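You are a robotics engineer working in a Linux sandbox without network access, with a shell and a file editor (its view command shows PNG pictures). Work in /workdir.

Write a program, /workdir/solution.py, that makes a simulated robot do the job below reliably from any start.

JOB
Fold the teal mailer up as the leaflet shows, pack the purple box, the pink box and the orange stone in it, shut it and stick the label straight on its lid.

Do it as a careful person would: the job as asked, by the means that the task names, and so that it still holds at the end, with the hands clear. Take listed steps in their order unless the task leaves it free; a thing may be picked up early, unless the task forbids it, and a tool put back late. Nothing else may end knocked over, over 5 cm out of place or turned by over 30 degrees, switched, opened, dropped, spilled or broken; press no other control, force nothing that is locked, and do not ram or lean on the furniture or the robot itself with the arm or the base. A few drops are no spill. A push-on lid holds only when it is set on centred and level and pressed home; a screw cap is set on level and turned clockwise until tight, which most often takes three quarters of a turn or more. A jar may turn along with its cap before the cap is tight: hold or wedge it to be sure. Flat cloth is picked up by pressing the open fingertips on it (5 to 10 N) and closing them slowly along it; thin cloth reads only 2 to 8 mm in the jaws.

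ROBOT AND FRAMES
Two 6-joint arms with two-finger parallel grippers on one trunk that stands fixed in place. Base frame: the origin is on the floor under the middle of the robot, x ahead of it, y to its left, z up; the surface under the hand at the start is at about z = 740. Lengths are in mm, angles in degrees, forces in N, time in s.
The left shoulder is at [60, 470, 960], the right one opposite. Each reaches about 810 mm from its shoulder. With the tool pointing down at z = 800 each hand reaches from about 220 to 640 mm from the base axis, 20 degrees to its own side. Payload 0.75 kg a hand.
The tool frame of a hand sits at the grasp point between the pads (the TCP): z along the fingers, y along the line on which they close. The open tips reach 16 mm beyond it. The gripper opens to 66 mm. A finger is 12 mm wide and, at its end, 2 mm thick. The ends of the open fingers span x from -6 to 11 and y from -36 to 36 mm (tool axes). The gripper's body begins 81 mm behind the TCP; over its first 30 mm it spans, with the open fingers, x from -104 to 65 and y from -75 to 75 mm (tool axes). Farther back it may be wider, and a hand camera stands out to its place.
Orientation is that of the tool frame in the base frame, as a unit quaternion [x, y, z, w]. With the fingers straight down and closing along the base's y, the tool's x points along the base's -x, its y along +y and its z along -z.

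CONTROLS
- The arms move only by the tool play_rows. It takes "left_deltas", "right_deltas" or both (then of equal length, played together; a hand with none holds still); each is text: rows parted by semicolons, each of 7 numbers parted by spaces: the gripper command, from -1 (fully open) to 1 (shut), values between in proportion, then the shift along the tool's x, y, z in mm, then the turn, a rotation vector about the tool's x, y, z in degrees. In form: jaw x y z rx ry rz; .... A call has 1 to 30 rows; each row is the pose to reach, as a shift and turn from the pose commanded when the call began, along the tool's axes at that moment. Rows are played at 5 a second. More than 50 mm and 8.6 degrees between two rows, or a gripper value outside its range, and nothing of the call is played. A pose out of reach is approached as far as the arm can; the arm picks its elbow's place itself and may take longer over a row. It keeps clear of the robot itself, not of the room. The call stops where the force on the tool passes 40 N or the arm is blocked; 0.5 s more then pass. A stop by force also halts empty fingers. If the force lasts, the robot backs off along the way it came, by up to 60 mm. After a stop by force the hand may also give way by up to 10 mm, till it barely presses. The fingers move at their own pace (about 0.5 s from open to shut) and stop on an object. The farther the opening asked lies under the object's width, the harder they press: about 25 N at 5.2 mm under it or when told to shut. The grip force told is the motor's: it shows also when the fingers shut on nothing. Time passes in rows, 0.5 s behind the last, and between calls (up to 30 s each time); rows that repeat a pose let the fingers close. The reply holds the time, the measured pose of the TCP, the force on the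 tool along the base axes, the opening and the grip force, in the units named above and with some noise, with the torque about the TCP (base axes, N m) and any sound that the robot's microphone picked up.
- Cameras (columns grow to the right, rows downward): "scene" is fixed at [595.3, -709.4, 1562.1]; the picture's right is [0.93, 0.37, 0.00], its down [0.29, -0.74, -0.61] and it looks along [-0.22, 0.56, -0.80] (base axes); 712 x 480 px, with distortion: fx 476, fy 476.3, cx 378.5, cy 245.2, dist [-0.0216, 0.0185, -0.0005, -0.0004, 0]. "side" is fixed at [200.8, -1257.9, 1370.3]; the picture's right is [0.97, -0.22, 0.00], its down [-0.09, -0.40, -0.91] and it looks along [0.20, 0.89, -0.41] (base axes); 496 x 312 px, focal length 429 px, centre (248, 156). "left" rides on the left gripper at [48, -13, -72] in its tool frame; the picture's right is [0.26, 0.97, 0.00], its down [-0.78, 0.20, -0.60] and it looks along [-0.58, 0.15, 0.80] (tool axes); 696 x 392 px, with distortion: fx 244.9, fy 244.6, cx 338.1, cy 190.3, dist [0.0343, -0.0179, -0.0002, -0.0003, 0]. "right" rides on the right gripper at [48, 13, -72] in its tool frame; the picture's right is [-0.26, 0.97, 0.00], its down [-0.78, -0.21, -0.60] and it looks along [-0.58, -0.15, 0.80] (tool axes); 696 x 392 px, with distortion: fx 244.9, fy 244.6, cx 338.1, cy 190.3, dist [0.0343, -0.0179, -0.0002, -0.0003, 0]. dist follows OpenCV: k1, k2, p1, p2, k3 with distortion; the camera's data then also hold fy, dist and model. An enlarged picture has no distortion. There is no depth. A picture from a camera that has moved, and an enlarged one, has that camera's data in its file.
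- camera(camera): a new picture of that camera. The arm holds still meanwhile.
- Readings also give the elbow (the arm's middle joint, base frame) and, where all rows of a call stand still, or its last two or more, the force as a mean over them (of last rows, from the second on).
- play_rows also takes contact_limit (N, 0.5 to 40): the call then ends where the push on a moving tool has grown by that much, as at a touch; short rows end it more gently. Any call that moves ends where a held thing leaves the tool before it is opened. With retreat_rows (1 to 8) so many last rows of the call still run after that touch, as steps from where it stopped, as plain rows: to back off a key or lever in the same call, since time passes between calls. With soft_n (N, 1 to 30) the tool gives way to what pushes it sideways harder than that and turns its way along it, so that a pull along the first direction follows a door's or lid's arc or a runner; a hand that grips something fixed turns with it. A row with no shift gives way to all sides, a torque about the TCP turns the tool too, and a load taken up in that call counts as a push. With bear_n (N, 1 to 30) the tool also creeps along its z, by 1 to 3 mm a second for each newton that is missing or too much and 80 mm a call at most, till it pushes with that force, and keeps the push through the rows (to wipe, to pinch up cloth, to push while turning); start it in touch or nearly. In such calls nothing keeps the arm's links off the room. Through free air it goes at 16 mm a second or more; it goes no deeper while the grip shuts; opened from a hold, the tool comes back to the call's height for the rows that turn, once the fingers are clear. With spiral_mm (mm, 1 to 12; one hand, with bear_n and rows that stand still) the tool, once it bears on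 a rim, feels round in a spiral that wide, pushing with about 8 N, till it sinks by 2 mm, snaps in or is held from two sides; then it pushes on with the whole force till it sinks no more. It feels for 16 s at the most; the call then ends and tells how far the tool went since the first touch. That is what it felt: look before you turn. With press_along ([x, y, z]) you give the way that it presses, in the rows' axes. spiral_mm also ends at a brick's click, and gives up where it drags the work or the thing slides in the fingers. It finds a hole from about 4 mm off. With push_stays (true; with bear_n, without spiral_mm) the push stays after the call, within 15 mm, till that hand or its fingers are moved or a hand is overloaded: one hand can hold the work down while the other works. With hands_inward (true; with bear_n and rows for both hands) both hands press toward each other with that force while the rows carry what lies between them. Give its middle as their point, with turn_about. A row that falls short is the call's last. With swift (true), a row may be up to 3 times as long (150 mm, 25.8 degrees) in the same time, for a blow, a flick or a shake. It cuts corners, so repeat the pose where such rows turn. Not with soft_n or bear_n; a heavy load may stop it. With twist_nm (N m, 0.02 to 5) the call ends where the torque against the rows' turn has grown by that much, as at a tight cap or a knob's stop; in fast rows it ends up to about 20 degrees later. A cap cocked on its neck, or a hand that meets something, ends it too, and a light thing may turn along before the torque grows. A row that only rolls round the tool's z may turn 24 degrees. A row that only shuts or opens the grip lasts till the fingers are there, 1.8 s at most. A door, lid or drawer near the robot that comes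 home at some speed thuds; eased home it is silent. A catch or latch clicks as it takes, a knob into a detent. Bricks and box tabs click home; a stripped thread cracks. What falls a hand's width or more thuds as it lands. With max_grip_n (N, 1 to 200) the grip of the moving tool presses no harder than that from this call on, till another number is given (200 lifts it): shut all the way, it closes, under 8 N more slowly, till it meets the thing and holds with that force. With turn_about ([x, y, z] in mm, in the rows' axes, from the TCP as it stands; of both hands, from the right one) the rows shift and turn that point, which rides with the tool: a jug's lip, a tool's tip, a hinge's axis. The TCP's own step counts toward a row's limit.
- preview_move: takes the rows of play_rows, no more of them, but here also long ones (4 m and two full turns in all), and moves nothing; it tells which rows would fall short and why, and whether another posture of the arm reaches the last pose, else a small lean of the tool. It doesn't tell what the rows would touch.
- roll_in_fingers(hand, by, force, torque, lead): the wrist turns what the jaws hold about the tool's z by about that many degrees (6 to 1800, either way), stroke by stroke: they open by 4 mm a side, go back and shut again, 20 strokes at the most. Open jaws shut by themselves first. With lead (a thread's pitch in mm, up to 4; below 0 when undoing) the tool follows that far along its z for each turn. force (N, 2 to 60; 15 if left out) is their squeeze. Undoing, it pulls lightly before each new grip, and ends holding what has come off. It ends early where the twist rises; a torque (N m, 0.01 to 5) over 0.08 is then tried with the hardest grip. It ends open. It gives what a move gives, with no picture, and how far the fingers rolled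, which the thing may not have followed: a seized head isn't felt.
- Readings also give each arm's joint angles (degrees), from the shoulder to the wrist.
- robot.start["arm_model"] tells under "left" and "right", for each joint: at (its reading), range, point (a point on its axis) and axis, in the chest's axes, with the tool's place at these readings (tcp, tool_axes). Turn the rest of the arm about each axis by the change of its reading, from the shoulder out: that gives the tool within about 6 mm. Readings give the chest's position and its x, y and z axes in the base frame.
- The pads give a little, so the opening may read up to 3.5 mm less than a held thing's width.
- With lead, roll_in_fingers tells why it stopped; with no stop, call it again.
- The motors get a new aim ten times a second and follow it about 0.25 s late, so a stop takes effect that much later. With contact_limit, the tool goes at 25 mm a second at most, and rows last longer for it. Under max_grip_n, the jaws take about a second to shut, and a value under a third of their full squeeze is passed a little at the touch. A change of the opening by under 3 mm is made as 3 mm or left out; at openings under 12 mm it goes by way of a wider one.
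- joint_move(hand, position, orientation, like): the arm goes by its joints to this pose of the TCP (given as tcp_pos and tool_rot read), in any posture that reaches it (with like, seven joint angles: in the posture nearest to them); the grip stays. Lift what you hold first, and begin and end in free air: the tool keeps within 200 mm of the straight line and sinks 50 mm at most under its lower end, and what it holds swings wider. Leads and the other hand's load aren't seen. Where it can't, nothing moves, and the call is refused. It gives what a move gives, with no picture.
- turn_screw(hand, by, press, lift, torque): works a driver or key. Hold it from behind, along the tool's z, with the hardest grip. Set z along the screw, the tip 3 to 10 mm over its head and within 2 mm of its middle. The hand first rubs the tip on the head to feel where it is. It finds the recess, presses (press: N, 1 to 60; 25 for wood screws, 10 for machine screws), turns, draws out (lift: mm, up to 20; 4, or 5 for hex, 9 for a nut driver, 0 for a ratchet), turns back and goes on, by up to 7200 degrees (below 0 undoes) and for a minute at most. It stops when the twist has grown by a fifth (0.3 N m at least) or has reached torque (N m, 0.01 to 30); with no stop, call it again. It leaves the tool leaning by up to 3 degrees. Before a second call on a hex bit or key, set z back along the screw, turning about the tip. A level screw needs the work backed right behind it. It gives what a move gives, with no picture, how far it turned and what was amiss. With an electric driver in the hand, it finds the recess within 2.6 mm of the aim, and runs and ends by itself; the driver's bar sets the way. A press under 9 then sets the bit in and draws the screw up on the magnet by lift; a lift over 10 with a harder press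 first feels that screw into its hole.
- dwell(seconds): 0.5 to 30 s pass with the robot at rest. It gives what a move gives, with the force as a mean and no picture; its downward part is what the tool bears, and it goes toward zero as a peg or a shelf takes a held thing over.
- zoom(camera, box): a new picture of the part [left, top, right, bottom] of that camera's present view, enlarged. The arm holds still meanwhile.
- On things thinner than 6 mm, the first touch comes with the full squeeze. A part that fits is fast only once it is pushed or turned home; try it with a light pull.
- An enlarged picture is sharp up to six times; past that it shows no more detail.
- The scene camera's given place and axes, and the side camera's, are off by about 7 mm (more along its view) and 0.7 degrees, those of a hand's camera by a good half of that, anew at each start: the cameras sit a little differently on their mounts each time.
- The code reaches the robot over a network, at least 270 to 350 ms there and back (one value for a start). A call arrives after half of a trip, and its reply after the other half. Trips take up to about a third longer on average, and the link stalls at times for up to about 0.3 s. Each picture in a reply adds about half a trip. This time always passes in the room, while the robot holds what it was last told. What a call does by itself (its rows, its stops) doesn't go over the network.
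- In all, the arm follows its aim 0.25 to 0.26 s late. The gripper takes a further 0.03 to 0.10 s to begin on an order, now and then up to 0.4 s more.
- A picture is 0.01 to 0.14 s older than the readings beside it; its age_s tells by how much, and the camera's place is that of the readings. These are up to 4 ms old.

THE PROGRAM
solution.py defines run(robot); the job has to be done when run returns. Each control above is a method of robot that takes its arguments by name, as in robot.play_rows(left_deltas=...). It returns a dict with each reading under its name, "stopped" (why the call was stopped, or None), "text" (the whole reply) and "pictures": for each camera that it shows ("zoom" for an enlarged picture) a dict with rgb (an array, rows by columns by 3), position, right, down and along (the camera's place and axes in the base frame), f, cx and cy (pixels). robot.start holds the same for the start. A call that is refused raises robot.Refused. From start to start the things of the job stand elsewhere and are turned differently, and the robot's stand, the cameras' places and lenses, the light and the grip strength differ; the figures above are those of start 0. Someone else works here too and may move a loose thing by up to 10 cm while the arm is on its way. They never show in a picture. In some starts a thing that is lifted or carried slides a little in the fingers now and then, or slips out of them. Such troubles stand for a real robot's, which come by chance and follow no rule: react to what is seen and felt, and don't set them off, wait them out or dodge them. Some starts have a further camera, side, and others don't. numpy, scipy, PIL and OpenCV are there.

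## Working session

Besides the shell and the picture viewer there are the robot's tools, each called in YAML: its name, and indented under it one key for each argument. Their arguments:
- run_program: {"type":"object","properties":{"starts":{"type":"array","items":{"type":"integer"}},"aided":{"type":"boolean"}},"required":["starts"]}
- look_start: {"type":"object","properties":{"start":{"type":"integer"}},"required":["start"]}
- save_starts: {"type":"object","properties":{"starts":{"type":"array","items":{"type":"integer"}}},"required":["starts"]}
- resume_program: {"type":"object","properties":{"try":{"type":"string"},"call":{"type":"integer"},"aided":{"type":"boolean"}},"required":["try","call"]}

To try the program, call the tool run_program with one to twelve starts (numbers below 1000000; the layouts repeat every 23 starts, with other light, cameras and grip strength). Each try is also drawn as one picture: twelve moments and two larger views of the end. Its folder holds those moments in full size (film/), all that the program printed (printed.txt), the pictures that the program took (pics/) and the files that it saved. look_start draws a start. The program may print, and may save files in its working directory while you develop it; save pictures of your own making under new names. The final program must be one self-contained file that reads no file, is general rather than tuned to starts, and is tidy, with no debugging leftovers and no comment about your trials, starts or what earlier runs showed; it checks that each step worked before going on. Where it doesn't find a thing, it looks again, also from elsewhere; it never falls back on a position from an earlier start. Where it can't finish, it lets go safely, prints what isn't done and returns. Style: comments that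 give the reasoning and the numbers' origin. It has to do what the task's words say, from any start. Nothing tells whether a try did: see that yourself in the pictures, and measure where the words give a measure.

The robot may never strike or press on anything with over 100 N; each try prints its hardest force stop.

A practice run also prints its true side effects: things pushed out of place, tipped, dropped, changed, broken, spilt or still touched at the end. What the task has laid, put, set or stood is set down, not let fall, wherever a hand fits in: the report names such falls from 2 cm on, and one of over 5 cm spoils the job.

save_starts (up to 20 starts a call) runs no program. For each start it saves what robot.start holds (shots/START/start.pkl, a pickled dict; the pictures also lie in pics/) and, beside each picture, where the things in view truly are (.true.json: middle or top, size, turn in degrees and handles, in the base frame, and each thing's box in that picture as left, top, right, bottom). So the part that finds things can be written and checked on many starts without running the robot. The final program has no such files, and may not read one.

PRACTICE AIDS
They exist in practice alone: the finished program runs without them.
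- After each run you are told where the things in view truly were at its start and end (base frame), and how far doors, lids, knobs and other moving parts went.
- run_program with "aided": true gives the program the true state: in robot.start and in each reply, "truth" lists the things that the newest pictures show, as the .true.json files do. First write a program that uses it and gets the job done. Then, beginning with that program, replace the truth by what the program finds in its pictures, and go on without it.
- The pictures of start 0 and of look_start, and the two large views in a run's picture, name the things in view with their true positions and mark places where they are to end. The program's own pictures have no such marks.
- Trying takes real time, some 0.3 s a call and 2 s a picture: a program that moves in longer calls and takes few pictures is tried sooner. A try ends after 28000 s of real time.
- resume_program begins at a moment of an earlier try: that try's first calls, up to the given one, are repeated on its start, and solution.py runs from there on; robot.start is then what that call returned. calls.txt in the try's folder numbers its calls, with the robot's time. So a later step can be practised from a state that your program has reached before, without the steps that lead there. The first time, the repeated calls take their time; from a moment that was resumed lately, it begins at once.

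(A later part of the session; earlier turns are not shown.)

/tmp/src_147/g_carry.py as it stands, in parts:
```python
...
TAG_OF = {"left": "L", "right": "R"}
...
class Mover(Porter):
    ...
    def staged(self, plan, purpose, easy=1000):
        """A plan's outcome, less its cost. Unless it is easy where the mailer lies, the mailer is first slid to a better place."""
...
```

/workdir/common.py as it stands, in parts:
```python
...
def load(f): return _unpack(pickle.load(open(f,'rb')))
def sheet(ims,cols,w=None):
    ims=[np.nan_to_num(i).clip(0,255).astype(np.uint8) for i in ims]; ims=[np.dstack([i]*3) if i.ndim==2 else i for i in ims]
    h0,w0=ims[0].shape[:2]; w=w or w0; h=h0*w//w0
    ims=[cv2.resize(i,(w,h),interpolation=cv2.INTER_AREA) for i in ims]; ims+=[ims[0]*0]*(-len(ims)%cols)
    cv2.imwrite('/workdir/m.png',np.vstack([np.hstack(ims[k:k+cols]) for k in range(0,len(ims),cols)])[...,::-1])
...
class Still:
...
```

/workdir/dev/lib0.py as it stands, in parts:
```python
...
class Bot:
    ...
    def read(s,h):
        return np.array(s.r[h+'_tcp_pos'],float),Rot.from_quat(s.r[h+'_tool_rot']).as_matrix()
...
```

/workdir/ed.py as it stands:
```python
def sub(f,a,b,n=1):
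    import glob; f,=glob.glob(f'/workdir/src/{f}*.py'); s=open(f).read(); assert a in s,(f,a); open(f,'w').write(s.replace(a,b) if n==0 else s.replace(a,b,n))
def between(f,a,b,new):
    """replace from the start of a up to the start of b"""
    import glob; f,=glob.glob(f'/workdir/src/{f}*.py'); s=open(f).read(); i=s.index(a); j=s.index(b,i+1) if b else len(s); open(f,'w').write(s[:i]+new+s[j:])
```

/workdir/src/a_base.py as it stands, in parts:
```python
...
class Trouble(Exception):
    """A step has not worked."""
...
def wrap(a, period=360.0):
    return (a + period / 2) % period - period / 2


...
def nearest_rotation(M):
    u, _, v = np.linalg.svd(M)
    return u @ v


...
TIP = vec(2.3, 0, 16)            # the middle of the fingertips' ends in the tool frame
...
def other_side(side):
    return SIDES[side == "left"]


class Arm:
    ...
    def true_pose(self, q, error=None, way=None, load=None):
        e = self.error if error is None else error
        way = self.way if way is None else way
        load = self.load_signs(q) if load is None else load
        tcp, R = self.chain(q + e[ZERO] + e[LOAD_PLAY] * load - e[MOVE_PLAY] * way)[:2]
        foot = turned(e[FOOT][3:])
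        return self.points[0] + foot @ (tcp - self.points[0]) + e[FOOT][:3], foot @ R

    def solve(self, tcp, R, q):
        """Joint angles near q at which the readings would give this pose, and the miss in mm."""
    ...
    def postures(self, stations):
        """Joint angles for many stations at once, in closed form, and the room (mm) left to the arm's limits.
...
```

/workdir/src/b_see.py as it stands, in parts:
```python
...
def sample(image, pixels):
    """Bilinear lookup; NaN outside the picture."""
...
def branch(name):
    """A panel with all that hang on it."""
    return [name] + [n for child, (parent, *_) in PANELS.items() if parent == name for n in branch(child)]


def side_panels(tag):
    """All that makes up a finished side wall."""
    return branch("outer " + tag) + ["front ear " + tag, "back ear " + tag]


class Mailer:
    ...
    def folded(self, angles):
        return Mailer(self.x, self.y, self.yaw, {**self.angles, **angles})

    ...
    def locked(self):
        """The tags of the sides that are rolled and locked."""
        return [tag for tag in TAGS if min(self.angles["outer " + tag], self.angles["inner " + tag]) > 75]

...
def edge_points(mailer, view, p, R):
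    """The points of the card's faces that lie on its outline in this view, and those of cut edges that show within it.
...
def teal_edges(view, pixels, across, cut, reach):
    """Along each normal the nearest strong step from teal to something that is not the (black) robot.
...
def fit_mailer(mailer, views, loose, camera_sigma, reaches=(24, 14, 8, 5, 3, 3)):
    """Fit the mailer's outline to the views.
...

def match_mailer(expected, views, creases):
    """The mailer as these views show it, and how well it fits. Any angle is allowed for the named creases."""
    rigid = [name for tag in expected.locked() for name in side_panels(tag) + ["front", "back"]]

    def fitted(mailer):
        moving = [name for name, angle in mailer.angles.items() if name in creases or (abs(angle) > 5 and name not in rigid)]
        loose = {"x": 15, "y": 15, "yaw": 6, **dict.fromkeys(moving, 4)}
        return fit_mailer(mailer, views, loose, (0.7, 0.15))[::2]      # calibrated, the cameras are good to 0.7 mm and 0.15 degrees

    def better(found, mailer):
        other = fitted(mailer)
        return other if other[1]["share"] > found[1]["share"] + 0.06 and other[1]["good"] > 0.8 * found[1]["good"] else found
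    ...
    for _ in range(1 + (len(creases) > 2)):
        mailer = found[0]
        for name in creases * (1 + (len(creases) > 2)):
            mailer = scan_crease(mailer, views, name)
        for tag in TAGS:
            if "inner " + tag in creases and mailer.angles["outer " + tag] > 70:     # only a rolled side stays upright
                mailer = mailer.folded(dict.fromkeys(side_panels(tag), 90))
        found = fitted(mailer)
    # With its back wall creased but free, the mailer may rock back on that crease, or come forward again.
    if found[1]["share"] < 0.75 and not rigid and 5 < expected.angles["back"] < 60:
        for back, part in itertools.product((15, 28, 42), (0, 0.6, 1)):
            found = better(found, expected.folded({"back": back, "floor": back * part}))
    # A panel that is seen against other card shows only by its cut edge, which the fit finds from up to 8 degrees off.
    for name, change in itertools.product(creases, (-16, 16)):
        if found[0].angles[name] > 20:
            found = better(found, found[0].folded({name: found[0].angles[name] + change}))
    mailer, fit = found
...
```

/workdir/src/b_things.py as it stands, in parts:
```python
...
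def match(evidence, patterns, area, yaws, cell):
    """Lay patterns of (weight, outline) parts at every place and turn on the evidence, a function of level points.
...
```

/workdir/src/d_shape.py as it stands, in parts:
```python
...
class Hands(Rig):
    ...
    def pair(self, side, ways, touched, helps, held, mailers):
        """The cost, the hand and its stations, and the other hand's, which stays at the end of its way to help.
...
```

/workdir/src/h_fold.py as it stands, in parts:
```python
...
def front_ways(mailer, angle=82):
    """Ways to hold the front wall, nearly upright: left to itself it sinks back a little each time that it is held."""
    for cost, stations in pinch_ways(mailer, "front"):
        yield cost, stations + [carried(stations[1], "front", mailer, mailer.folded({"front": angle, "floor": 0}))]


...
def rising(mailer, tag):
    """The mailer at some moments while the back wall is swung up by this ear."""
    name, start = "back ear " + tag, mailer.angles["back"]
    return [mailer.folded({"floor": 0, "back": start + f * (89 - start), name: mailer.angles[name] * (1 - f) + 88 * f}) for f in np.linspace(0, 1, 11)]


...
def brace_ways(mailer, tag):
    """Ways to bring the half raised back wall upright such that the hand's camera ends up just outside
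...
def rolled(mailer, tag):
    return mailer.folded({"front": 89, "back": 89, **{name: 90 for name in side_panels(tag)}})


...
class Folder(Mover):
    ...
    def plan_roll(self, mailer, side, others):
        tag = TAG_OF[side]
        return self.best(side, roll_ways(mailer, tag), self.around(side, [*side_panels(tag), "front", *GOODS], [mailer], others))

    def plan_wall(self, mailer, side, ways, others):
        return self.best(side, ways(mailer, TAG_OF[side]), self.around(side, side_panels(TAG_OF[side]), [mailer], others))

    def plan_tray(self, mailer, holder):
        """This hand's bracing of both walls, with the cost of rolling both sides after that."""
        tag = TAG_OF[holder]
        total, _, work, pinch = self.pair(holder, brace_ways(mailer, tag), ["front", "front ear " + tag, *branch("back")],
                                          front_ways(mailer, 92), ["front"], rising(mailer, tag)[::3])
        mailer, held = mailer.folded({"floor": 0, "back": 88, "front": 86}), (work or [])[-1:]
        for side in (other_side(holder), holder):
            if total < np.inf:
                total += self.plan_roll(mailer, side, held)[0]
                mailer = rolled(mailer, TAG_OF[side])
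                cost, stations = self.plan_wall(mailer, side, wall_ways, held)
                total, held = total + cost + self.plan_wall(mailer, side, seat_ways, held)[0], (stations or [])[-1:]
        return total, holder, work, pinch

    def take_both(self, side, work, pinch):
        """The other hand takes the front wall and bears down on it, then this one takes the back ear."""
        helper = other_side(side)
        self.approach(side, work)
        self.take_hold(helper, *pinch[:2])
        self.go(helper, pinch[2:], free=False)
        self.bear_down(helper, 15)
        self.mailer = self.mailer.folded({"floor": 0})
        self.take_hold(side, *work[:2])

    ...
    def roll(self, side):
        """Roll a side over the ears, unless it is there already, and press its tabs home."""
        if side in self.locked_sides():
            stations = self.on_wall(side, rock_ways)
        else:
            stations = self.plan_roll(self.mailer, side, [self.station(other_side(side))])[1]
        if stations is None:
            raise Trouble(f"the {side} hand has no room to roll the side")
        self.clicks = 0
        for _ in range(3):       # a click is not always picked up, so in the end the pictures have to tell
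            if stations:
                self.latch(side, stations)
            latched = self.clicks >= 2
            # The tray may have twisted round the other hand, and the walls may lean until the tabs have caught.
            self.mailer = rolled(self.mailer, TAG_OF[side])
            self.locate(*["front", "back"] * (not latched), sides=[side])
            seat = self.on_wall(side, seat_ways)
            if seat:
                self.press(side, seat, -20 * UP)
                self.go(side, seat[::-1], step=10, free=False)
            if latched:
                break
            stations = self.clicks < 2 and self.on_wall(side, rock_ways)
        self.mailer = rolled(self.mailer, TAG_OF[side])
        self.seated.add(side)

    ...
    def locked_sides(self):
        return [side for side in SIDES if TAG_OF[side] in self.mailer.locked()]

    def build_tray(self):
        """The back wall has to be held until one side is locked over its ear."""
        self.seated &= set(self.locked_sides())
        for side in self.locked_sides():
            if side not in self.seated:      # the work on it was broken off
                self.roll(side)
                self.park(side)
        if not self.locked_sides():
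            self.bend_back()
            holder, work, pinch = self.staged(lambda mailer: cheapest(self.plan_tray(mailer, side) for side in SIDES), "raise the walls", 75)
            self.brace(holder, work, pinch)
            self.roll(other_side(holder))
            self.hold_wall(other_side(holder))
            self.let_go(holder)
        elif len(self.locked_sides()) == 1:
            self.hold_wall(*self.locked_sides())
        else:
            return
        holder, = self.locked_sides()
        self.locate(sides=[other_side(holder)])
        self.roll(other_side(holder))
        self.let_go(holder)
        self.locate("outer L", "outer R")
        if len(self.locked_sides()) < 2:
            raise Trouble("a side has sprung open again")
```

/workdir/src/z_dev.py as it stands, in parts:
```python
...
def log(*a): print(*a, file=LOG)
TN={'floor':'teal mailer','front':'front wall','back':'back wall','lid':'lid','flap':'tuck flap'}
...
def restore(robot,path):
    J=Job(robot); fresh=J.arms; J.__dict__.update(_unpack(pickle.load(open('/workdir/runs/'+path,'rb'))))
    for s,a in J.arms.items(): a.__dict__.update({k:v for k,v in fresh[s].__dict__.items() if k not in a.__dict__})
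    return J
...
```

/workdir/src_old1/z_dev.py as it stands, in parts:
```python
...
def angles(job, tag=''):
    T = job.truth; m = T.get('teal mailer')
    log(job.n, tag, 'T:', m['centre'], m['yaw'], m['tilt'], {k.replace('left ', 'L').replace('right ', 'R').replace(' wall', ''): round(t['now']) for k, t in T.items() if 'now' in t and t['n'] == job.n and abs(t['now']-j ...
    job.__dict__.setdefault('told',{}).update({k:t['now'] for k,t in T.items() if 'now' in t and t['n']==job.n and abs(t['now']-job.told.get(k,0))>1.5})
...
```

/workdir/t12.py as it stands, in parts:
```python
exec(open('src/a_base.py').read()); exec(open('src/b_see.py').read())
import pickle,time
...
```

```bash
cd /workdir && cat common.py | head -50; ls runs/1[3-5]*_start*/v/*_loc.pkl | wc -l; cat > t60.py <<'E'
exec(open('common.py').read())
import glob,re
rows=[]
for f in sorted(glob.glob('runs/1[3-5]*_start*/log.txt')):
    for l in open(f):
        m=re.match(r'\s+(\d+) loc \S+ d\d+ (e\S+)? ?((?:\d+:[\d.]+ ?)+)(.*)',l)
        if m:
            sh=max(float(x.split(':')[1]) for x in m[3].split())
            rows.append((sh,f.split('/')[1],m[1],m[3],m[4][:70]))
print(len(rows),np.percentile([r[0] for r in rows],[1,5,10,25,50])*100)
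for r in sorted(rows)[:22]: print(*r)
E
python3 t60.py
```

```text
import pickle,sys,glob,os,subprocess,time
_cwd=os.getcwd(); os.chdir('/tmp')
exec(compile(''.join(open(f).read() for f in sorted(glob.glob('/workdir/src/[a-z]_*.py'))),'sol','exec')); os.chdir(_cwd); LOG=sys.stdout; DRY=True
T=pickle.load(open('/workdir/truths.pkl','rb'))
def load(f): return _unpack(pickle.load(open(f,'rb')))
def sheet(ims,cols,w=None):
    ims=[np.nan_to_num(i).clip(0,255).astype(np.uint8) for i in ims]; ims=[np.dstack([i]*3) if i.ndim==2 else i for i in ims]
    h0,w0=ims[0].shape[:2]; w=w or w0; h=h0*w//w0
    ims=[cv2.resize(i,(w,h),interpolation=cv2.INTER_AREA) for i in ims]; ims+=[ims[0]*0]*(-len(ims)%cols)
    cv2.imwrite('/workdir/m.png',np.vstack([np.hstack(ims[k:k+cols]) for k in range(0,len(ims),cols)])[...,::-1])
def drawn(v,m):
    im=v.rgb.copy()
    for n,(R,t) in m.frames().items(): cv2.polylines(im,[np.round(np.clip(v.project(np.c_[PANELS[n][3],np.zeros(len(PANELS[n][3]))]@R.T+t),-2000,2000)*8).astype(np.int32)],True,(255,0,0),1,cv2.LINE_AA,3)
    return im
class Still:
    Refused=RuntimeError; start=pickle.load(open('/workdir/shots/22/start.pkl','rb'))
def ideal():
    J=Job(Still()); J.table=(vec(190,-600),vec(800,500))
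    for s,a in J.arms.items():
        a.q=a.q_aim=a.posture(*J.rest(s)[:2],a.postures([J.rest(s)])[0][0])[0]
    return J
def fmt(v): return f"{'--' if np.isinf(v) else int(v):>4}"
ROOMS=pickle.load(open('/workdir/rooms2.pkl','rb'))
def layout(L):
    J=ideal(); t=T[L]; m=t['teal mailer']; J.mailer=Mailer(*m['centre'][:2],m['yaw']); mid,near,far=ROOMS[L]; J.table=(vec(*near),vec(800,far))
    J.things={n:Thing(t[n]['centre'],t[n]['yaw']+90*('stone' in n),s) for n,s in GOODS.items()}
    l=J.things['label']=Thing((*t['label']['centre'][:2],FEED-3),t['label']['yaw'],(*LABEL,8)); J.things['feeder']=feeder_of(l)
    foot=vec(mid[0]-88,mid[1],TABLE); lf=Thing((*mid,872),-90,(426,200,265))
    lf.solid=Solid([[foot+lf.axes@vec(*c,z) for c in oblong(213,y,188)] for y,z in ((-12,0),(122,268))]); J.things['leaflet']=lf
    return J
def plan_view(J,extra=(),k=0.6):
    im=np.full((int(750*k),int(1300*k),3),255,np.uint8); P=lambda p: np.round(np.c_[(600-p[:,1])*k,(880-p[:,0])*k]).astype(np.int32)
    n,f=J.table; cv2.polylines(im,[P(np.array([n,(n[0],f[1]),f,(f[0],n[1])]))],True,(150,150,150))
    for nm,t in J.things.items(): cv2.polylines(im,[cv2.convexHull(P(t.solid.points))],True,(255,120,0) if nm in GOODS else (0,0,0),2)
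    for m in [J.mailer,*extra]:
        for nm,(R,t) in m.frames().items(): cv2.polylines(im,[P(np.c_[PANELS[nm][3],np.zeros(len(PANELS[nm][3]))]@R.T+t)],True,(0,150,150) if m is J.mailer else (0,0,255))
    return im
790
790 [62.9 70.  75.  81.  87. ]
0.53 142_start76 349 192:0.49 212:0.53  fr89/82 ba89/82 tR90/77 iR90/102
0.54 142_start76 306 206:0.51 218:0.54  fr89/82 ba89/82 tR90/73 iR90/106
0.57 146_start86 359 189:0.55 205:0.57  fr89/87 feR90/89 beR90/89 oR90/90 tR90/80 iR90/99
0.58 142_start76 328 207:0.53 235:0.58  fr89/82 ba89/82 tR90/76 iR90/103
0.6 151_start99 297 219:0.60  fr89/87 feR90/89 oR90/90 tR90/80 iR90/99
0.62 138_start77 310 194:0.62  fr89/87 feR90/89 beR90/89 oR90/90 tR90/80 iR90/99
0.62 146_start88 294 215:0.62  fr89/87 feR90/89 beR90/89 oR90/90 tR90/80 iR90/99
0.62 156_start102 350 226:0.62  fr89/87 beL90/91 beR90/89 oR90/90 tR90/80 iR90/100
0.63 146_start84 293 219:0.63  fr89/87 feR90/89 oR90/90 tR90/81 iR90/99
0.64 131_start63 376 269:0.64  beL87/82 oL24/30
0.64 141_start76 305 225:0.64  feR90/89 oR90/90 tR90/80 iR90/99
0.64 151_start96 308 228:0.64  beL91/90 oR90/90 tR90/80 iR90/99
0.64 151_start97 441 229:0.64  feR90/89 oR90/90 tR90/80 iR90/99
0.65 139_start76 305 231:0.65  feR90/89 oR90/90 tR90/80 iR90/99
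0.65 145_start74 345 226:0.65  feR90/89 oR90/90 tR90/81 iR90/98
0.66 145_start82 319 239:0.66  beR90/89 oR90/90 tR90/80 iR90/99
0.66 146_start89 341 210:0.66  oL29/31 feR90/89 oR90/90 tR90/80 iR90/99
0.66 151_start100 312 202:0.66  feR90/89 beR90/89 oR90/90 tR90/82 iR90/97
0.66 151_start101 302 243:0.66  oL26/29 feR90/89 oR90/90 tR90/80 iR90/99
0.66 151_start98 338 232:0.66  oR90/90 tR90/81 iR90/98
0.67 131_start63 367 263:0.67  beL87/82 oL25/30
0.67 138_start78 355 587:0.67 587:0.67 587:0.67  tL6/1 feR79/90 beR80/90 oR121/90 tR-2/72 iR-2/106
```

```bash
cd /workdir && cat > t61.py <<'E'
exec(open('common.py').read())
ims=[]
for f in ('146_start86/v/0359','151_start99/v/0297','156_start102/v/0350','146_start84/v/0293'):
    d=load(f'runs/{f}_loc.pkl'); v=d['views'][0]; m=d['after']
    m2,poses,fit=fit_mailer(m,[v],{},(0.7,0.15),(3,))
    names,spots,pix,across,cut=edge_points(m,v,*poses[0]); tg,seen=teal_edges(v,pix,across,cut,3)
    exp=(sample(v.red,pix+3*across)>62)|(sample(v.teal,pix+3*across)>0.13); ok=seen&(np.abs(((pix-tg)*across).sum(1))<1.5)
    k=3; lo=(pix.min(0)-15).clip(0).astype(int); im=cv2.resize(v.rgb,None,fx=k,fy=k,interpolation=cv2.INTER_CUBIC)
    for p,e,o,c in zip(pix,exp,ok,cut): cv2.circle(im,tuple(((p+.5)*k).astype(int)),2,(0,255,0) if o else (255,0,255) if c and e else (255,0,0) if e else (0,0,255),-1)
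    ims.append(np.pad(im,((0,900),(0,900),(0,0)))[lo[1]*k:lo[1]*k+880,lo[0]*k:lo[0]*k+760])
    print(f,fit['good'],round(fit['share'],2),{str(n):(int((ok&(names==n)).sum()),int((exp&(names==n)).sum())) for n in set(names)},{k:round(d['truth'][v]['now'],1) for k,v in TN.items() if v in d['truth'] and k in('back','lid','front','flap')}, {k:round(m.angles[k],1) for k in ('back','lid','front')})
sheet(ims,4,480)
E
python3 t61.py
```

```text
146_start86/v/0359 196 0.57 {'floor': (57, 70), 'wing R': (4, 25), 'front ear L': (0, 0), 'back ear L': (5, 9), 'flap': (17, 55), 'wing L': (10, 35), 'lid': (2, 7), 'back': (0, 1), 'outer L': (2, 1), 'inner L': (0, 17), 'front ear R': (1, 1), 'back ear R': (0, 5), 'outer R': (12, 44), 'front': (35, 67)} {'front': 87.4, 'back': 86.7, 'lid': 0.0, 'flap': 0.2} {'back': 89, 'lid': 0.0, 'front': 89}
151_start99/v/0297 191 0.53 {'floor': (70, 72), 'wing R': (5, 24), 'front ear L': (0, 5), 'back ear L': (6, 10), 'flap': (6, 55), 'wing L': (12, 35), 'lid': (1, 7), 'back': (0, 1), 'outer L': (4, 4), 'inner L': (0, 12), 'front ear R': (1, 1), 'back ear R': (0, 12), 'inner R': (0, 1), 'outer R': (19, 48), 'front': (55, 80)} {'front': 87.4, 'back': 86.7, 'lid': 0.3, 'flap': 0.5} {'back': 89, 'lid': 0.0, 'front': 89}
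156_start102/v/0350 206 0.57 {'floor': (70, 72), 'wing R': (5, 27), 'front ear L': (2, 1), 'back ear L': (6, 10), 'flap': (17, 55), 'wing L': (19, 36), 'lid': (2, 7), 'back': (1, 1), 'outer L': (1, 3), 'inner L': (8, 19), 'front ear R': (2, 2), 'back ear R': (0, 12), 'outer R': (13, 42), 'front': (55, 75)} {'front': 87.4, 'back': 86.8, 'lid': 0.2, 'flap': 0.3} {'back': 89, 'lid': 0.0, 'front': 89}
146_start84/v/0293 212 0.61 {'floor': (69, 69), 'wing R': (4, 25), 'front ear L': (0, 0), 'back ear L': (7, 9), 'flap': (5, 55), 'wing L': (10, 35), 'lid': (1, 7), 'back': (0, 1), 'outer L': (5, 4), 'inner L': (0, 3), 'front ear R': (1, 1), 'back ear R': (2, 13), 'inner R': (0, 1), 'outer R': (21, 54), 'front': (49, 72)} {'front': 87.4, 'back': 86.2, 'lid': -0.0, 'flap': 0.4} {'back': 89, 'lid': 0.0, 'front': 89}
```

View /workdir/m.png

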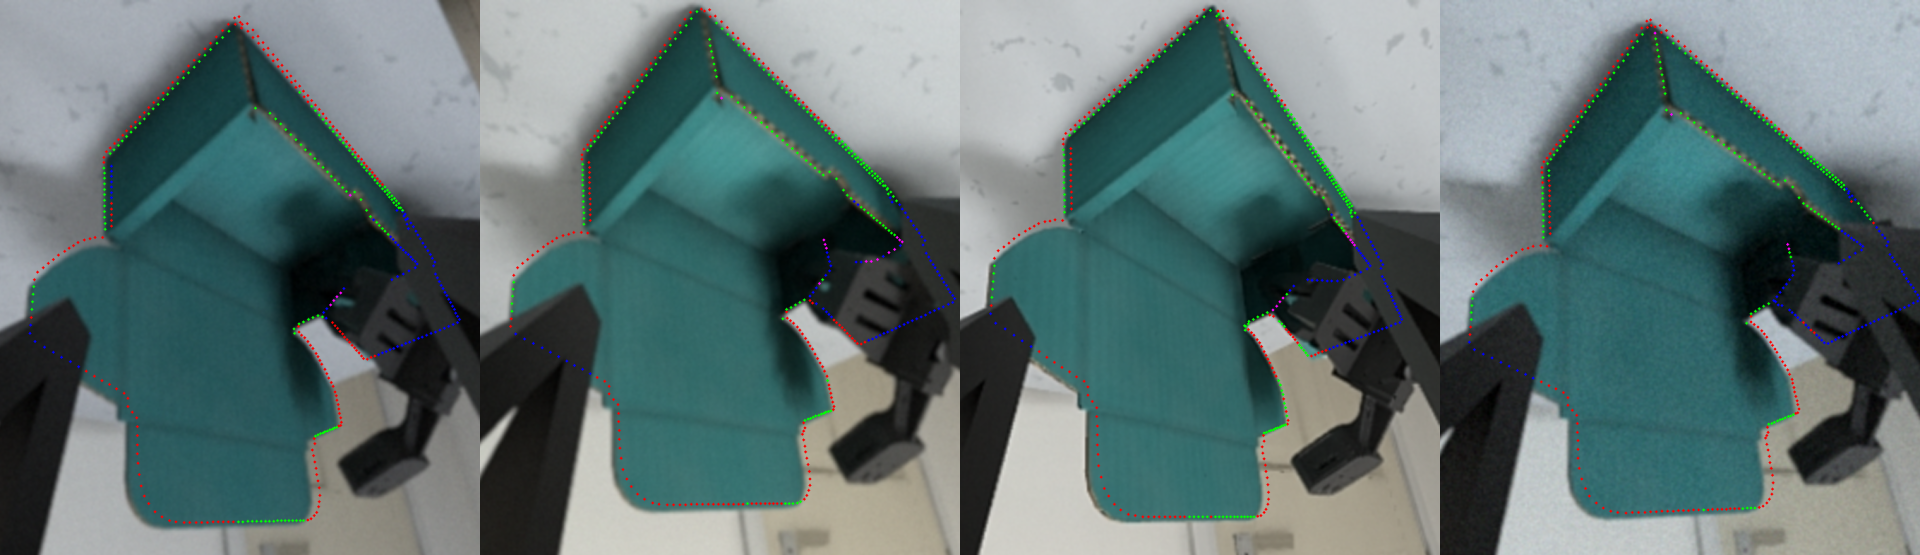

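```bash
cd /workdir && cat > t62.py <<'E'
exec(open('common.py').read())
import inspect
src=open('src/b_see.py').read(); code=src[src.index('def match_mailer'):]
old=match_mailer
exec(code.replace('side_panels(tag) + ["front", "back"]]','side_panels(tag) + ["front"] + ["back"] * (expected.angles["lid"] > 45)]').replace('def match_mailer','def new'))
out={1:[],2:[]}
for f in sorted(glob.glob('runs/1[45]*_start*/v/*_loc.pkl')):
    d=load(f); m=d['before']; n=len(m.locked())
    if not n or m.angles['lid']>45 or 'back' in d['creases']: continue
    if n==2 and len(out[2])>=50: continue
    T=d['truth']; t=T and T.get('teal mailer')
    if not t or t['n']<d['n']-3: continue
    r=[]
    for fn in (old,new):
        g,fit=fn(m,d['views'],d['creases']); r+=[fit['share'],g.x-t['centre'][0],g.y-t['centre'][1],wrap(g.yaw-t['yaw']),g.angles['back']-T['back wall']['now']]
    out[n].append(r)
for n,r in out.items():
    r=np.array(r); print(n,len(r))
    for k in (0,5): print('  share min/10%/med',(100*np.percentile(r[:,k],[0,10,50])).round(),'yaw rms',r[:,k+3].std().round(2),'back mean/sd/max',r[:,k+4].mean().round(1),r[:,k+4].std().round(1),np.abs(r[:,k+4]).max().round(1))
    print('  shift',np.abs(r[:,1:3]-r[:,6:8]).mean(0),np.abs(r[:,1:3]-r[:,6:8]).max(0))
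E
time python3 t62.py; grep -n '"back"' src/i_lid.py src/j_label.py src/g_carry.py
```

```text
1 46
  share min/10%/med [49. 61. 72.] yaw rms 0.75 back mean/sd/max 1.9 1.5 7.2
  share min/10%/med [72. 77. 85.] yaw rms 0.57 back mean/sd/max -0.7 0.3 1.3
  shift [0.4 1.5] [1.3 2.8]
2 50
  share min/10%/med [75. 77. 81.] yaw rms 0.52 back mean/sd/max -0.3 0.1 0.7
  share min/10%/med [76. 78. 82.] yaw rms 0.52 back mean/sd/max -0.7 0.5 1.6
  shift [0.1 0.1] [0.4 0.4]
real	1m48.491s
user	1m43.532s
sys	0m2.485s
```

```bash
cd /workdir && cat > /tmp/e.py <<'E'
from ed import *
sub('b_see','''    rigid = [name for tag in expected.locked() for name in side_panels(tag) + ["front", "back"]]
''','''    # Held by one side only, the back wall may lean by 3 degrees, which shows at the top of the lid.
    rigid = [name for tag in expected.locked() for name in side_panels(tag) + ["front"]] + ["back"] * (len(expected.locked()) == 2)
''')
between('h_','    def plan_tray(','    def take_both(','''    def plan_sides(self, mailer, sides, holding):
        """The cost of rolling these sides in turn, while the other hand stays at the last of the holding stations."""
        if not sides or not holding:
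            return 0
        side, held, done = sides[0], holding[-1:], rolled(mailer, TAG_OF[sides[0]])
        cost, stations = self.plan_wall(done, side, wall_ways, held)
        cost += self.plan_roll(mailer, side, held)[0] + self.plan_wall(done, side, seat_ways, held)[0]
        return cost + self.plan_sides(done, sides[1:], cost < np.inf and stations)

    def plan_tray(self, mailer, holder):
        """This hand's bracing of both walls, with the cost of rolling both sides after that."""
        tag = TAG_OF[holder]
        cost, _, work, pinch = self.pair(holder, brace_ways(mailer, tag), ["front", "front ear " + tag, *branch("back")],
                                         front_ways(mailer, 92), ["front"], rising(mailer, tag)[::3])
        return cost + self.plan_sides(mailer.folded({"floor": 0, "back": 88, "front": 86}), (other_side(holder), holder), work), holder, work, pinch

    def plan_last_side(self, mailer):
        holder, = self.locked_sides()
        cost, stations = self.plan_wall(mailer, holder, wall_ways, [])
        return cost + self.plan_sides(mailer, [other_side(holder)], stations),

''')
sub('h_','''        elif len(self.locked_sides()) == 1:
            self.hold_wall''','''        elif len(self.locked_sides()) == 1:
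            self.staged(self.plan_last_side, "roll the last side", 40)
            self.hold_wall''')
sub('h_','''        if stations is None:
            raise Trouble(f"the {side} hand has no room to roll the side")
        self.clicks = 0''','''            if stations is None:
                raise Trouble(f"the {side} hand has no room to roll the side")
        self.clicks = 0''')
E
PYTHONPATH=. python3 /tmp/e.py; grep -n "def plan_tray" -B10 -A14 src/h_fold.py | head -40; cat runs/155_start107/calls.txt | sed -n 370,450p | awk '{printf "%s:%s ",$1,substr($4,1,4)}'; ls runs/155_start107/pics/*.png | xargs -n1 basename | tr '\n' ' '
```

```text
401-
402-    def plan_sides(self, mailer, sides, holding):
403-        """The cost of rolling these sides in turn, while the other hand stays at the last of the holding stations."""
404-        if not sides or not holding:
405-            return 0
406-        side, held, done = sides[0], holding[-1:], rolled(mailer, TAG_OF[sides[0]])
407-        cost, stations = self.plan_wall(done, side, wall_ways, held)
408-        cost += self.plan_roll(mailer, side, held)[0] + self.plan_wall(done, side, seat_ways, held)[0]
409-        return cost + self.plan_sides(done, sides[1:], cost < np.inf and stations)
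410-
411:    def plan_tray(self, mailer, holder):
412-        """This hand's bracing of both walls, with the cost of rolling both sides after that."""
413-        tag = TAG_OF[holder]
414-        cost, _, work, pinch = self.pair(holder, brace_ways(mailer, tag), ["front", "front ear " + tag, *branch("back")],
415-                                         front_ways(mailer, 92), ["front"], rising(mailer, tag)[::3])
416-        return cost + self.plan_sides(mailer.folded({"floor": 0, "back": 88, "front": 86}), (other_side(holder), holder), work), holder, work, pinch
417-
418-    def plan_last_side(self, mailer):
419-        holder, = self.locked_sides()
420-        cost, stations = self.plan_wall(mailer, holder, wall_ways, [])
421-        return cost + self.plan_sides(mailer, [other_side(holder)], stations),
422-
423-    def take_both(self, side, work, pinch):
424-        """The other hand takes the front wall and bears down on it, then this one takes the back ear."""
425-        helper = other_side(side)
370:play 371:came 372:play 373:play 374:play 375:play 376:came 377:play 378:play 379:came 380:play 381:play 382:came 383:play 384:play 385:came 386:play 387:came 388:play 389:play 390:play 391:play 392:play 393:join 394:join 395:play 396:play 397:play 398:play 399:play 400:came 401:play 402:came 403:play 404:play 405:came 406:play 407:came 408:play 409:play 410:play 411:play 412:play 413:play 414:join 415:join 416:play 417:play 418:play 419:came 420:play 421:came 422:play 423:play 424:came 425:play 426:came 427:play 428:play 429:play 430:play 431:play 432:play 433:join 434:join 435:play 436:play 437:play 438:came 439:play 440:came 441:play 442:play 443:came 444:play 445:came 446:play 447:play 448:play 449:play 450:play 000_left.png 000_right.png 000_scene.png 000_side.png 007_left.png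 010_left.png 012_left.png 015_left.png 020_right.png 022_right.png 025_right.png 027_right.png 032_left.png 034_left.png 037_left.png 040_left.png 042_left.png 045_left.png 049_left.png 053_right.png 056_right.png 059_right.png 061_right.png 064_right.png 066_right.png 069_right.png 085_left.png 087_right.png 091_left.png 094_left.png 121_left.png 123_right.png 147_left.png 149_right.png 172_left.png 174_right.png 178_left.png 180_left.png 201_left.png 203_right.png 219_left.png 221_right.png 236_left.png 238_right.png 257_left.png 259_right.png 278_left.png 280_right.png 298_left.png 300_right.png 309_left.png 312_right.png 329_right.png 345_right.png 357_left.png 374_left.png 382_left.png 384_right.png 387_left.png 389_left.png 403_left.png 405_right.png 408_left.png 411_right.png 413_right.png 423_right.png 428_left.png 431_right.png 434_left.png 437_right.png 439_right.png 453_left.png 455_right.png 458_right.png 460_right.png 473_left.png 475_right.png 478_right.png 480_right.png 492_left.png 494_right.png 498_right.png 500_right.png 512_left.png 514_right.png 517_right.png 519_right.png 527_right.png 533_left.png 536_right.png 539_left.png 553_left.png 555_right.png 567_left.png 569_right.png 585_left.png 587_right.png 609_left.png 611_right.png 615_right.png 627_left.png 637_left.png 639_right.png 675_left.png 677_right.png 679_left.png 
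```

```bash
cd /workdir && grep -n "def roll(" -A12 src/h_fold.py; cd runs/155_start107/pics; python3 /workdir/mont.py 3 620 437_right.png 439_right.png 458_right.png 460_right.png 478_right.png 480_right.png 498_right.png 500_right.png 517_right.png 519_right.png 527_right.png 536_right.png; sed -n 1,112p /workdir/src/i_lid.py
```

```text
494:    def roll(self, side):
495-        """Roll a side over the ears, unless it is there already, and press its tabs home."""
496-        if side in self.locked_sides():
497-            stations = self.on_wall(side, rock_ways)
498-        else:
499-            stations = self.plan_roll(self.mailer, side, [self.station(other_side(side))])[1]
500-            if stations is None:
501-                raise Trouble(f"the {side} hand has no room to roll the side")
502-        self.clicks = 0
503-        for _ in range(3):       # a click is not always picked up, so in the end the pictures have to tell
504-            if stations:
505-                self.latch(side, stations)
506-            latched = self.clicks >= 2


# ---------------------------------------------------------------- packing and shutting

# The three do not fit side by side with room for fingers, so the long box goes in first and the other two across it.
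# All stay clear of the walls, where the lid's wings and flap come down.
# name: X and Y in the mailer, the height of what it lies on, the turn of its long side.
BERTHS = {"purple box": (3, 4, CARD, 0), "pink box": (37, 5, CARD + 16, 90), "orange stone": (-28, 5, CARD + 16, 90)}
CLOSED = {"lid": 91, "flap": 89}


def berth_of(mailer, name):
    x, y, z, turn = BERTHS[name]
    return Thing(mailer.at(x, y, z + GOODS[name][2] / 2), mailer.yaw + turn, GOODS[name])


def lid_ways(mailer, tag):
    """Ways to take the upright lid from above, just under the flap's crease."""
    Q = mailer.frames()["lid"][0]
    for x, slant, roll in itertools.product((20, 45), (0, 15, 30), (0, 180)):
        R = turned(Q[:, 2] * slant * -TAGS[tag]) @ tool_axes(-Q[:, 1], Q[:, 2]) @ about_z(roll)
        station = (mailer.on("lid", TAGS[tag] * x, 200), R, jaw_for(40))
        yield slant / 8 + x / 10, [backed(station, 85), station]


def wing_ways(mailer, tag):
    """Ways to push a wing round with the shut fingers, from behind the upright lid."""
    s, name = TAGS[tag], "wing " + tag
    for lean, slant, roll in itertools.product((25, 40), (15, 30, 45), range(0, 360, 45)):
        arc = [touching(mailer.folded({name: a}), name, (s * 120, 176), leaning(-mailer.axes[:, 1], np.interp(a, [0, 100], [5, lean]), -s * slant, roll))
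               for a in np.linspace(mailer.angles[name] - 20, peak_of(name), 16)]
        yield 0, [raised(arc[0], 50)] + arc


def steady_ways(mailer, tag):
    """Ways to press the box on the table by the outer edge of a side wall."""
    s = TAGS[tag]
    for lean, roll in itertools.product((20, 30, 40), (0, 180)):
        station = (mailer.at(s * 91, -10, 62.5), leaning(s * mailer.axes[:, 0], lean, 0, roll), SHUT)
        yield abs(lean - 30) / 5, [raised(station, 50), station]


def flap_ways(mailer, tag):
    """Ways to pinch the flap and bend it forward. The lid is left where it stands."""
    Q = mailer.frames()["flap"][0]
    for x, slant, roll, peak in itertools.product((10, 30), (0, 15, 30), (0, 180), (100, 90, 80)):
        R = turned(Q[:, 2] * slant * -TAGS[tag]) @ tool_axes(-Q[:, 1], Q[:, 2]) @ about_z(roll)
        grip = (mailer.on("flap", TAGS[tag] * x, 228), R, jaw_for(40))
        arc = [carried(grip, "flap", mailer, mailer.folded({"flap": a})) for a in np.linspace(mailer.angles["flap"], peak, 9)[1:]]
        yield slant / 8 + (100 - peak), [backed(grip, 60), grip] + arc


def shut_ways(mailer, tag):
    """The near finger bends the flap down and in, so that it passes inside the front wall; the far one takes the lid home."""
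    s, rear = TAGS[tag], mailer.axes[:, 1]
    for x, slant, roll in itertools.product((10, 30), (0, 15, 30), (0, 180)):
        def tips(lid, flap):
            shape = mailer.folded({"lid": lid, "flap": flap})
            return shape.on("flap", s * x, np.interp(lid, [15, 50, 64, 73], [252, 244, 243, 233]), -CARD / 2), shape.on("lid", s * x, 181, -CARD / 2)

        def station(near, far):
            across = unit(far - near)
            R = turned(across * s * slant) @ tool_axes(cross(across, mailer.axes[:, 0]), across) @ about_z(roll)
            return (near + far) / 2 - R[:, 2] * 5 * sind(slant), R, jaw_for(np.linalg.norm(far - near))

        span = 66 * unit(rear + 0.3 * UP)
        stations = [station(tips(*a)[0], tips(*a)[0] + span) for a in ((0, mailer.angles["flap"] - 12), (4, 60), (14, 75), (28, 88), (40, 98))]
        stations += [station(*tips(*a)) for a in ((48, 108), (50, 118), (58, 118), (66, 114), (73, 104))]
        stations += [station(tips(lid, 90)[1] - opening * (rear * cosd(lean) + UP * sind(lean)), tips(lid, 90)[1])
                     for lid, opening, lean in ((81, 44, 12), (90, 50, 8))]
        yield slant / 8, [raised(stations[0], 35)] + stations


class Closer(Folder):
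    def plan_packing(self, mailer):
        """The cost of packing the goods, each with the hand on whose side it lies. It is higher if one has to be moved first."""
        total, packed = 0, []
        for name in BERTHS:
            berth, side = berth_of(mailer, name), side_of(self.things[name])
            ways = list(carry_ways(self.things[name], berth, mailer))
            around = self.around(side, GOODS, [as_met(mailer, name)], [])
            around.things += packed
            cost = self.best(side, ways, around, 10)[0]
            if np.isinf(cost):
                cost = 60 + self.best(side, [(cost, stations[2:]) for cost, stations in ways], around, 10)[0]
            total, packed = total + cost, packed + [berth.solid]
        return total

    def well_packed(self, name):
        """Whether it lies in the tray, under the lid and clear of where its wings and flap come down."""
        x, y, z = self.mailer.local(self.things[name].solid.points).T
        return np.abs(x).max() < 77 and -46 < y.min() and y.max() < 58 and z.max() < 57

    def examine(self, name):
        """See how one of the goods has come to lie in the tray, from steep enough to look over the walls."""
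        middle, views = self.things[name].middle, []
        for side in SIDES:
            self.park(other_side(side))
            views += [self.peer(side, vec(*middle[:2], TABLE + 30), 240, slant) for slant in (0, 25)]
        self.things[name] = find_fallen(views, name, middle, self.mailer)

    def pack(self, name):
        """Lay one of the goods in its berth, and see that it is there."""
        berth = berth_of(self.mailer, name)
        self.spot(name)
        thing = self.things[name]        # it may have slipped from the jaws before, in the tray or beside it
        if in_tray(thing, self.mailer):
            self.examine(name)
            if self.well_packed(name) and (np.linalg.norm(self.things[name].middle - berth.middle) < 12 or not self.plan_shift(name, berth)[2]):
                return
        else:
            self.things[name] = Thing((*thing.middle[:2], TABLE + thing.size[2] / 2), thing.yaw, thing.size)
```

View /workdir/m.png

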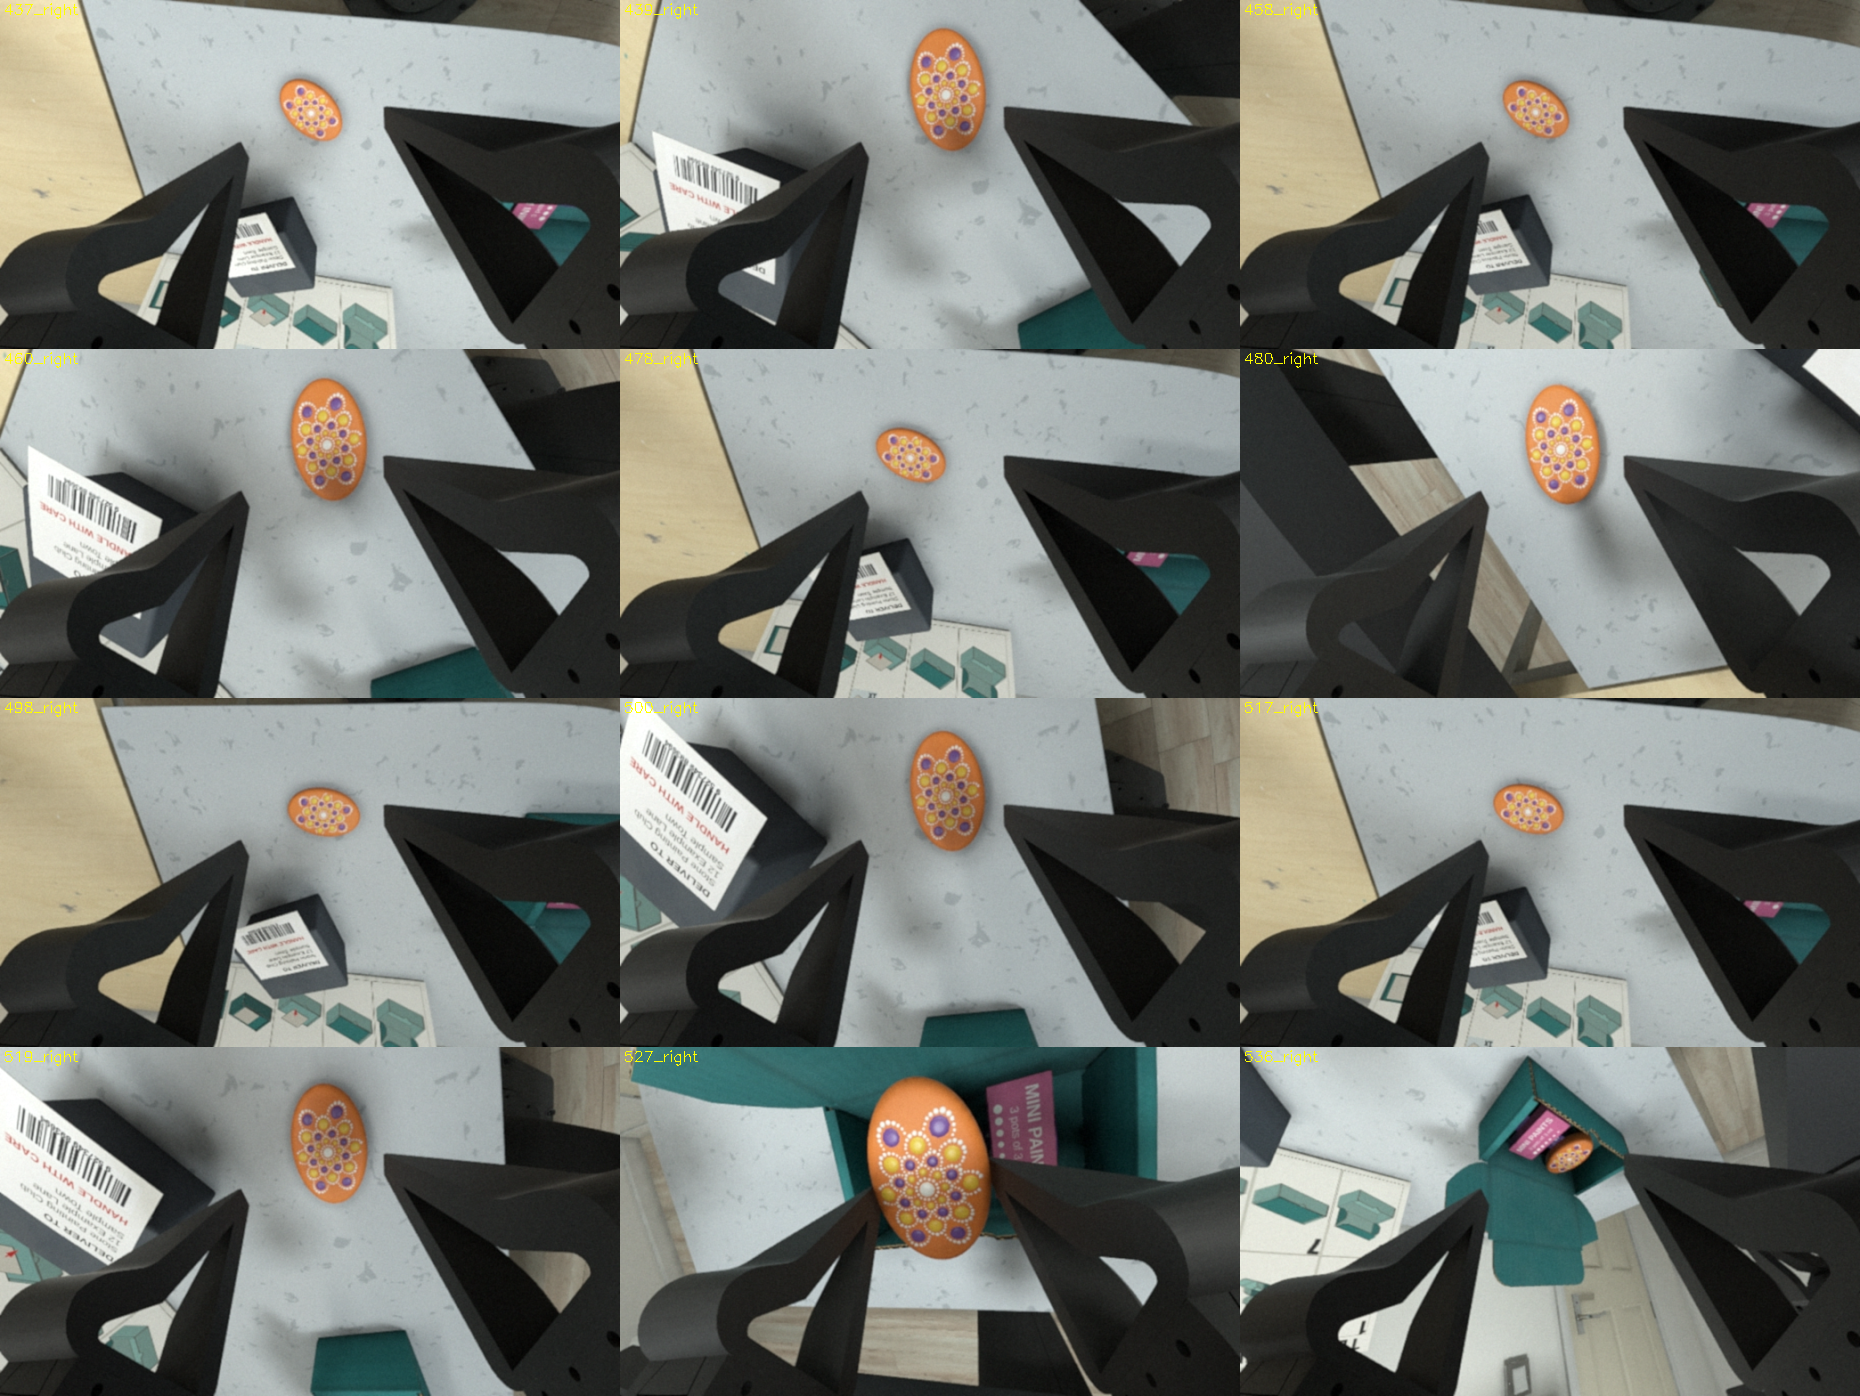

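```bash
cd /workdir && cat > t63.py <<'E'
exec(open('common.py').read())
import json
J=restore(Still(),'156_start107/ck_14.pkl'); a=J.arms['right']
for n in (439,460,480,500,519):
    c=json.load(open(f'runs/155_start107/pics/{n}_right.json')); Rc=np.column_stack([c['right'],c['down'],c['along']]); R=nearest_rotation(Rc@a.lens_axes.T); tcp=np.array(c['position'])-R@a.lens
    q=a.solve(tcp,R,a.postures([(tcp+R@TIP,R)])[0][0])[0]; t,Q=a.true_pose(q,way=np.zeros(6)); print(n,t+Q@TIP,'lean',np.degrees(np.arcsin(Q[2,1])).round(1),'slant',np.degrees(np.arcsin(Q[2,0])).round(1),q.round())
E
python3 t63.py; grep -h "not in the jaws\|held thing left\|slipped out" runs/1[2-5]*/printed.txt | sort | uniq -c | cut -c1-170; grep -h "shift orange" runs/1[2-5]*/log.txt | wc -l;  grep -l "stone is not in the jaws\|stone.*held thing" runs/1[0-5]*/printed.txt
```

```text
439 [ 344.5 -224.4  819.6] lean -7.8 slant 19.9 [ 47.  30.  95. -14.  77.  -2.]
460 [ 345.9 -235.7  819.1] lean -7.7 slant 20.0 [ 48.  28.  99. -17.  74.  -9.]
480 [ 339.7 -268.6  820.3] lean -7.6 slant 20.2 [ 24.  10. 129.  31.  41. 106.]
500 [ 346.2 -234.8  820.9] lean -7.3 slant 20.0 [ 50.  25. 103. -22.  69. -21.]
519 [ 350.7 -252.4  818.9] lean -8.0 slant 9.9 [ 45.  18. 113. -19.  56. -25.]
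      2 While folding the back ear R: the orange stone is not in the jaws.
      2 While folding the back ear R: the pink box is not in the jaws.
      1 While folding the front ear L: the left arm stopped short: stopped in row 9 (left hand): the held thing left the tool; the commanded pose is now the measured one.
      1 While folding the front: the orange stone is not in the jaws.
      2 While folding the front: the purple box is not in the jaws.
      1 While folding the front: the right arm stopped short: stopped in row 11 (right hand): the held thing left the tool; the commanded pose is now the measured one.
      1 While folding the front: the right arm stopped short: stopped in row 5 (right hand): the held thing left the tool; the commanded pose is now the measured one.
      1 While folding the outer R: the orange stone is not in the jaws.
      1 While folding up a first ear: the purple box is not in the jaws.
      2 While packing the orange stone: the orange stone is not in the jaws.
      1 While packing the orange stone: the right arm stopped short: stopped in row 1 (right hand): the held thing left the tool; the commanded pose is now the measured o
      2 While packing the orange stone: the right arm stopped short: stopped in row 3 (right hand): the held thing left the tool; the commanded pose is now the measured o
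      2 While packing the orange stone: the right arm stopped short: stopped in row 4 (right hand): the held thing left the tool; the commanded pose is now the measured o
      1 While packing the pink box: the pink box is not in the jaws.
      1 While packing the purple box: the left arm stopped short: stopped in row 30 (left hand): the held thing left the tool; the commanded pose is now the measured one.
      2 While packing the purple box: the left arm stopped short: stopped in row 5 (left hand): the held thing left the tool; the commanded pose is now the measured one.
85
runs/120_start49/printed.txt
runs/124_start52/printed.txt
runs/127_start59/printed.txt
runs/127_start64/printed.txt
runs/146_start84/printed.txt
runs/147_start95/printed.txt
runs/155_start105/printed.txt
runs/155_start107/printed.txt
```

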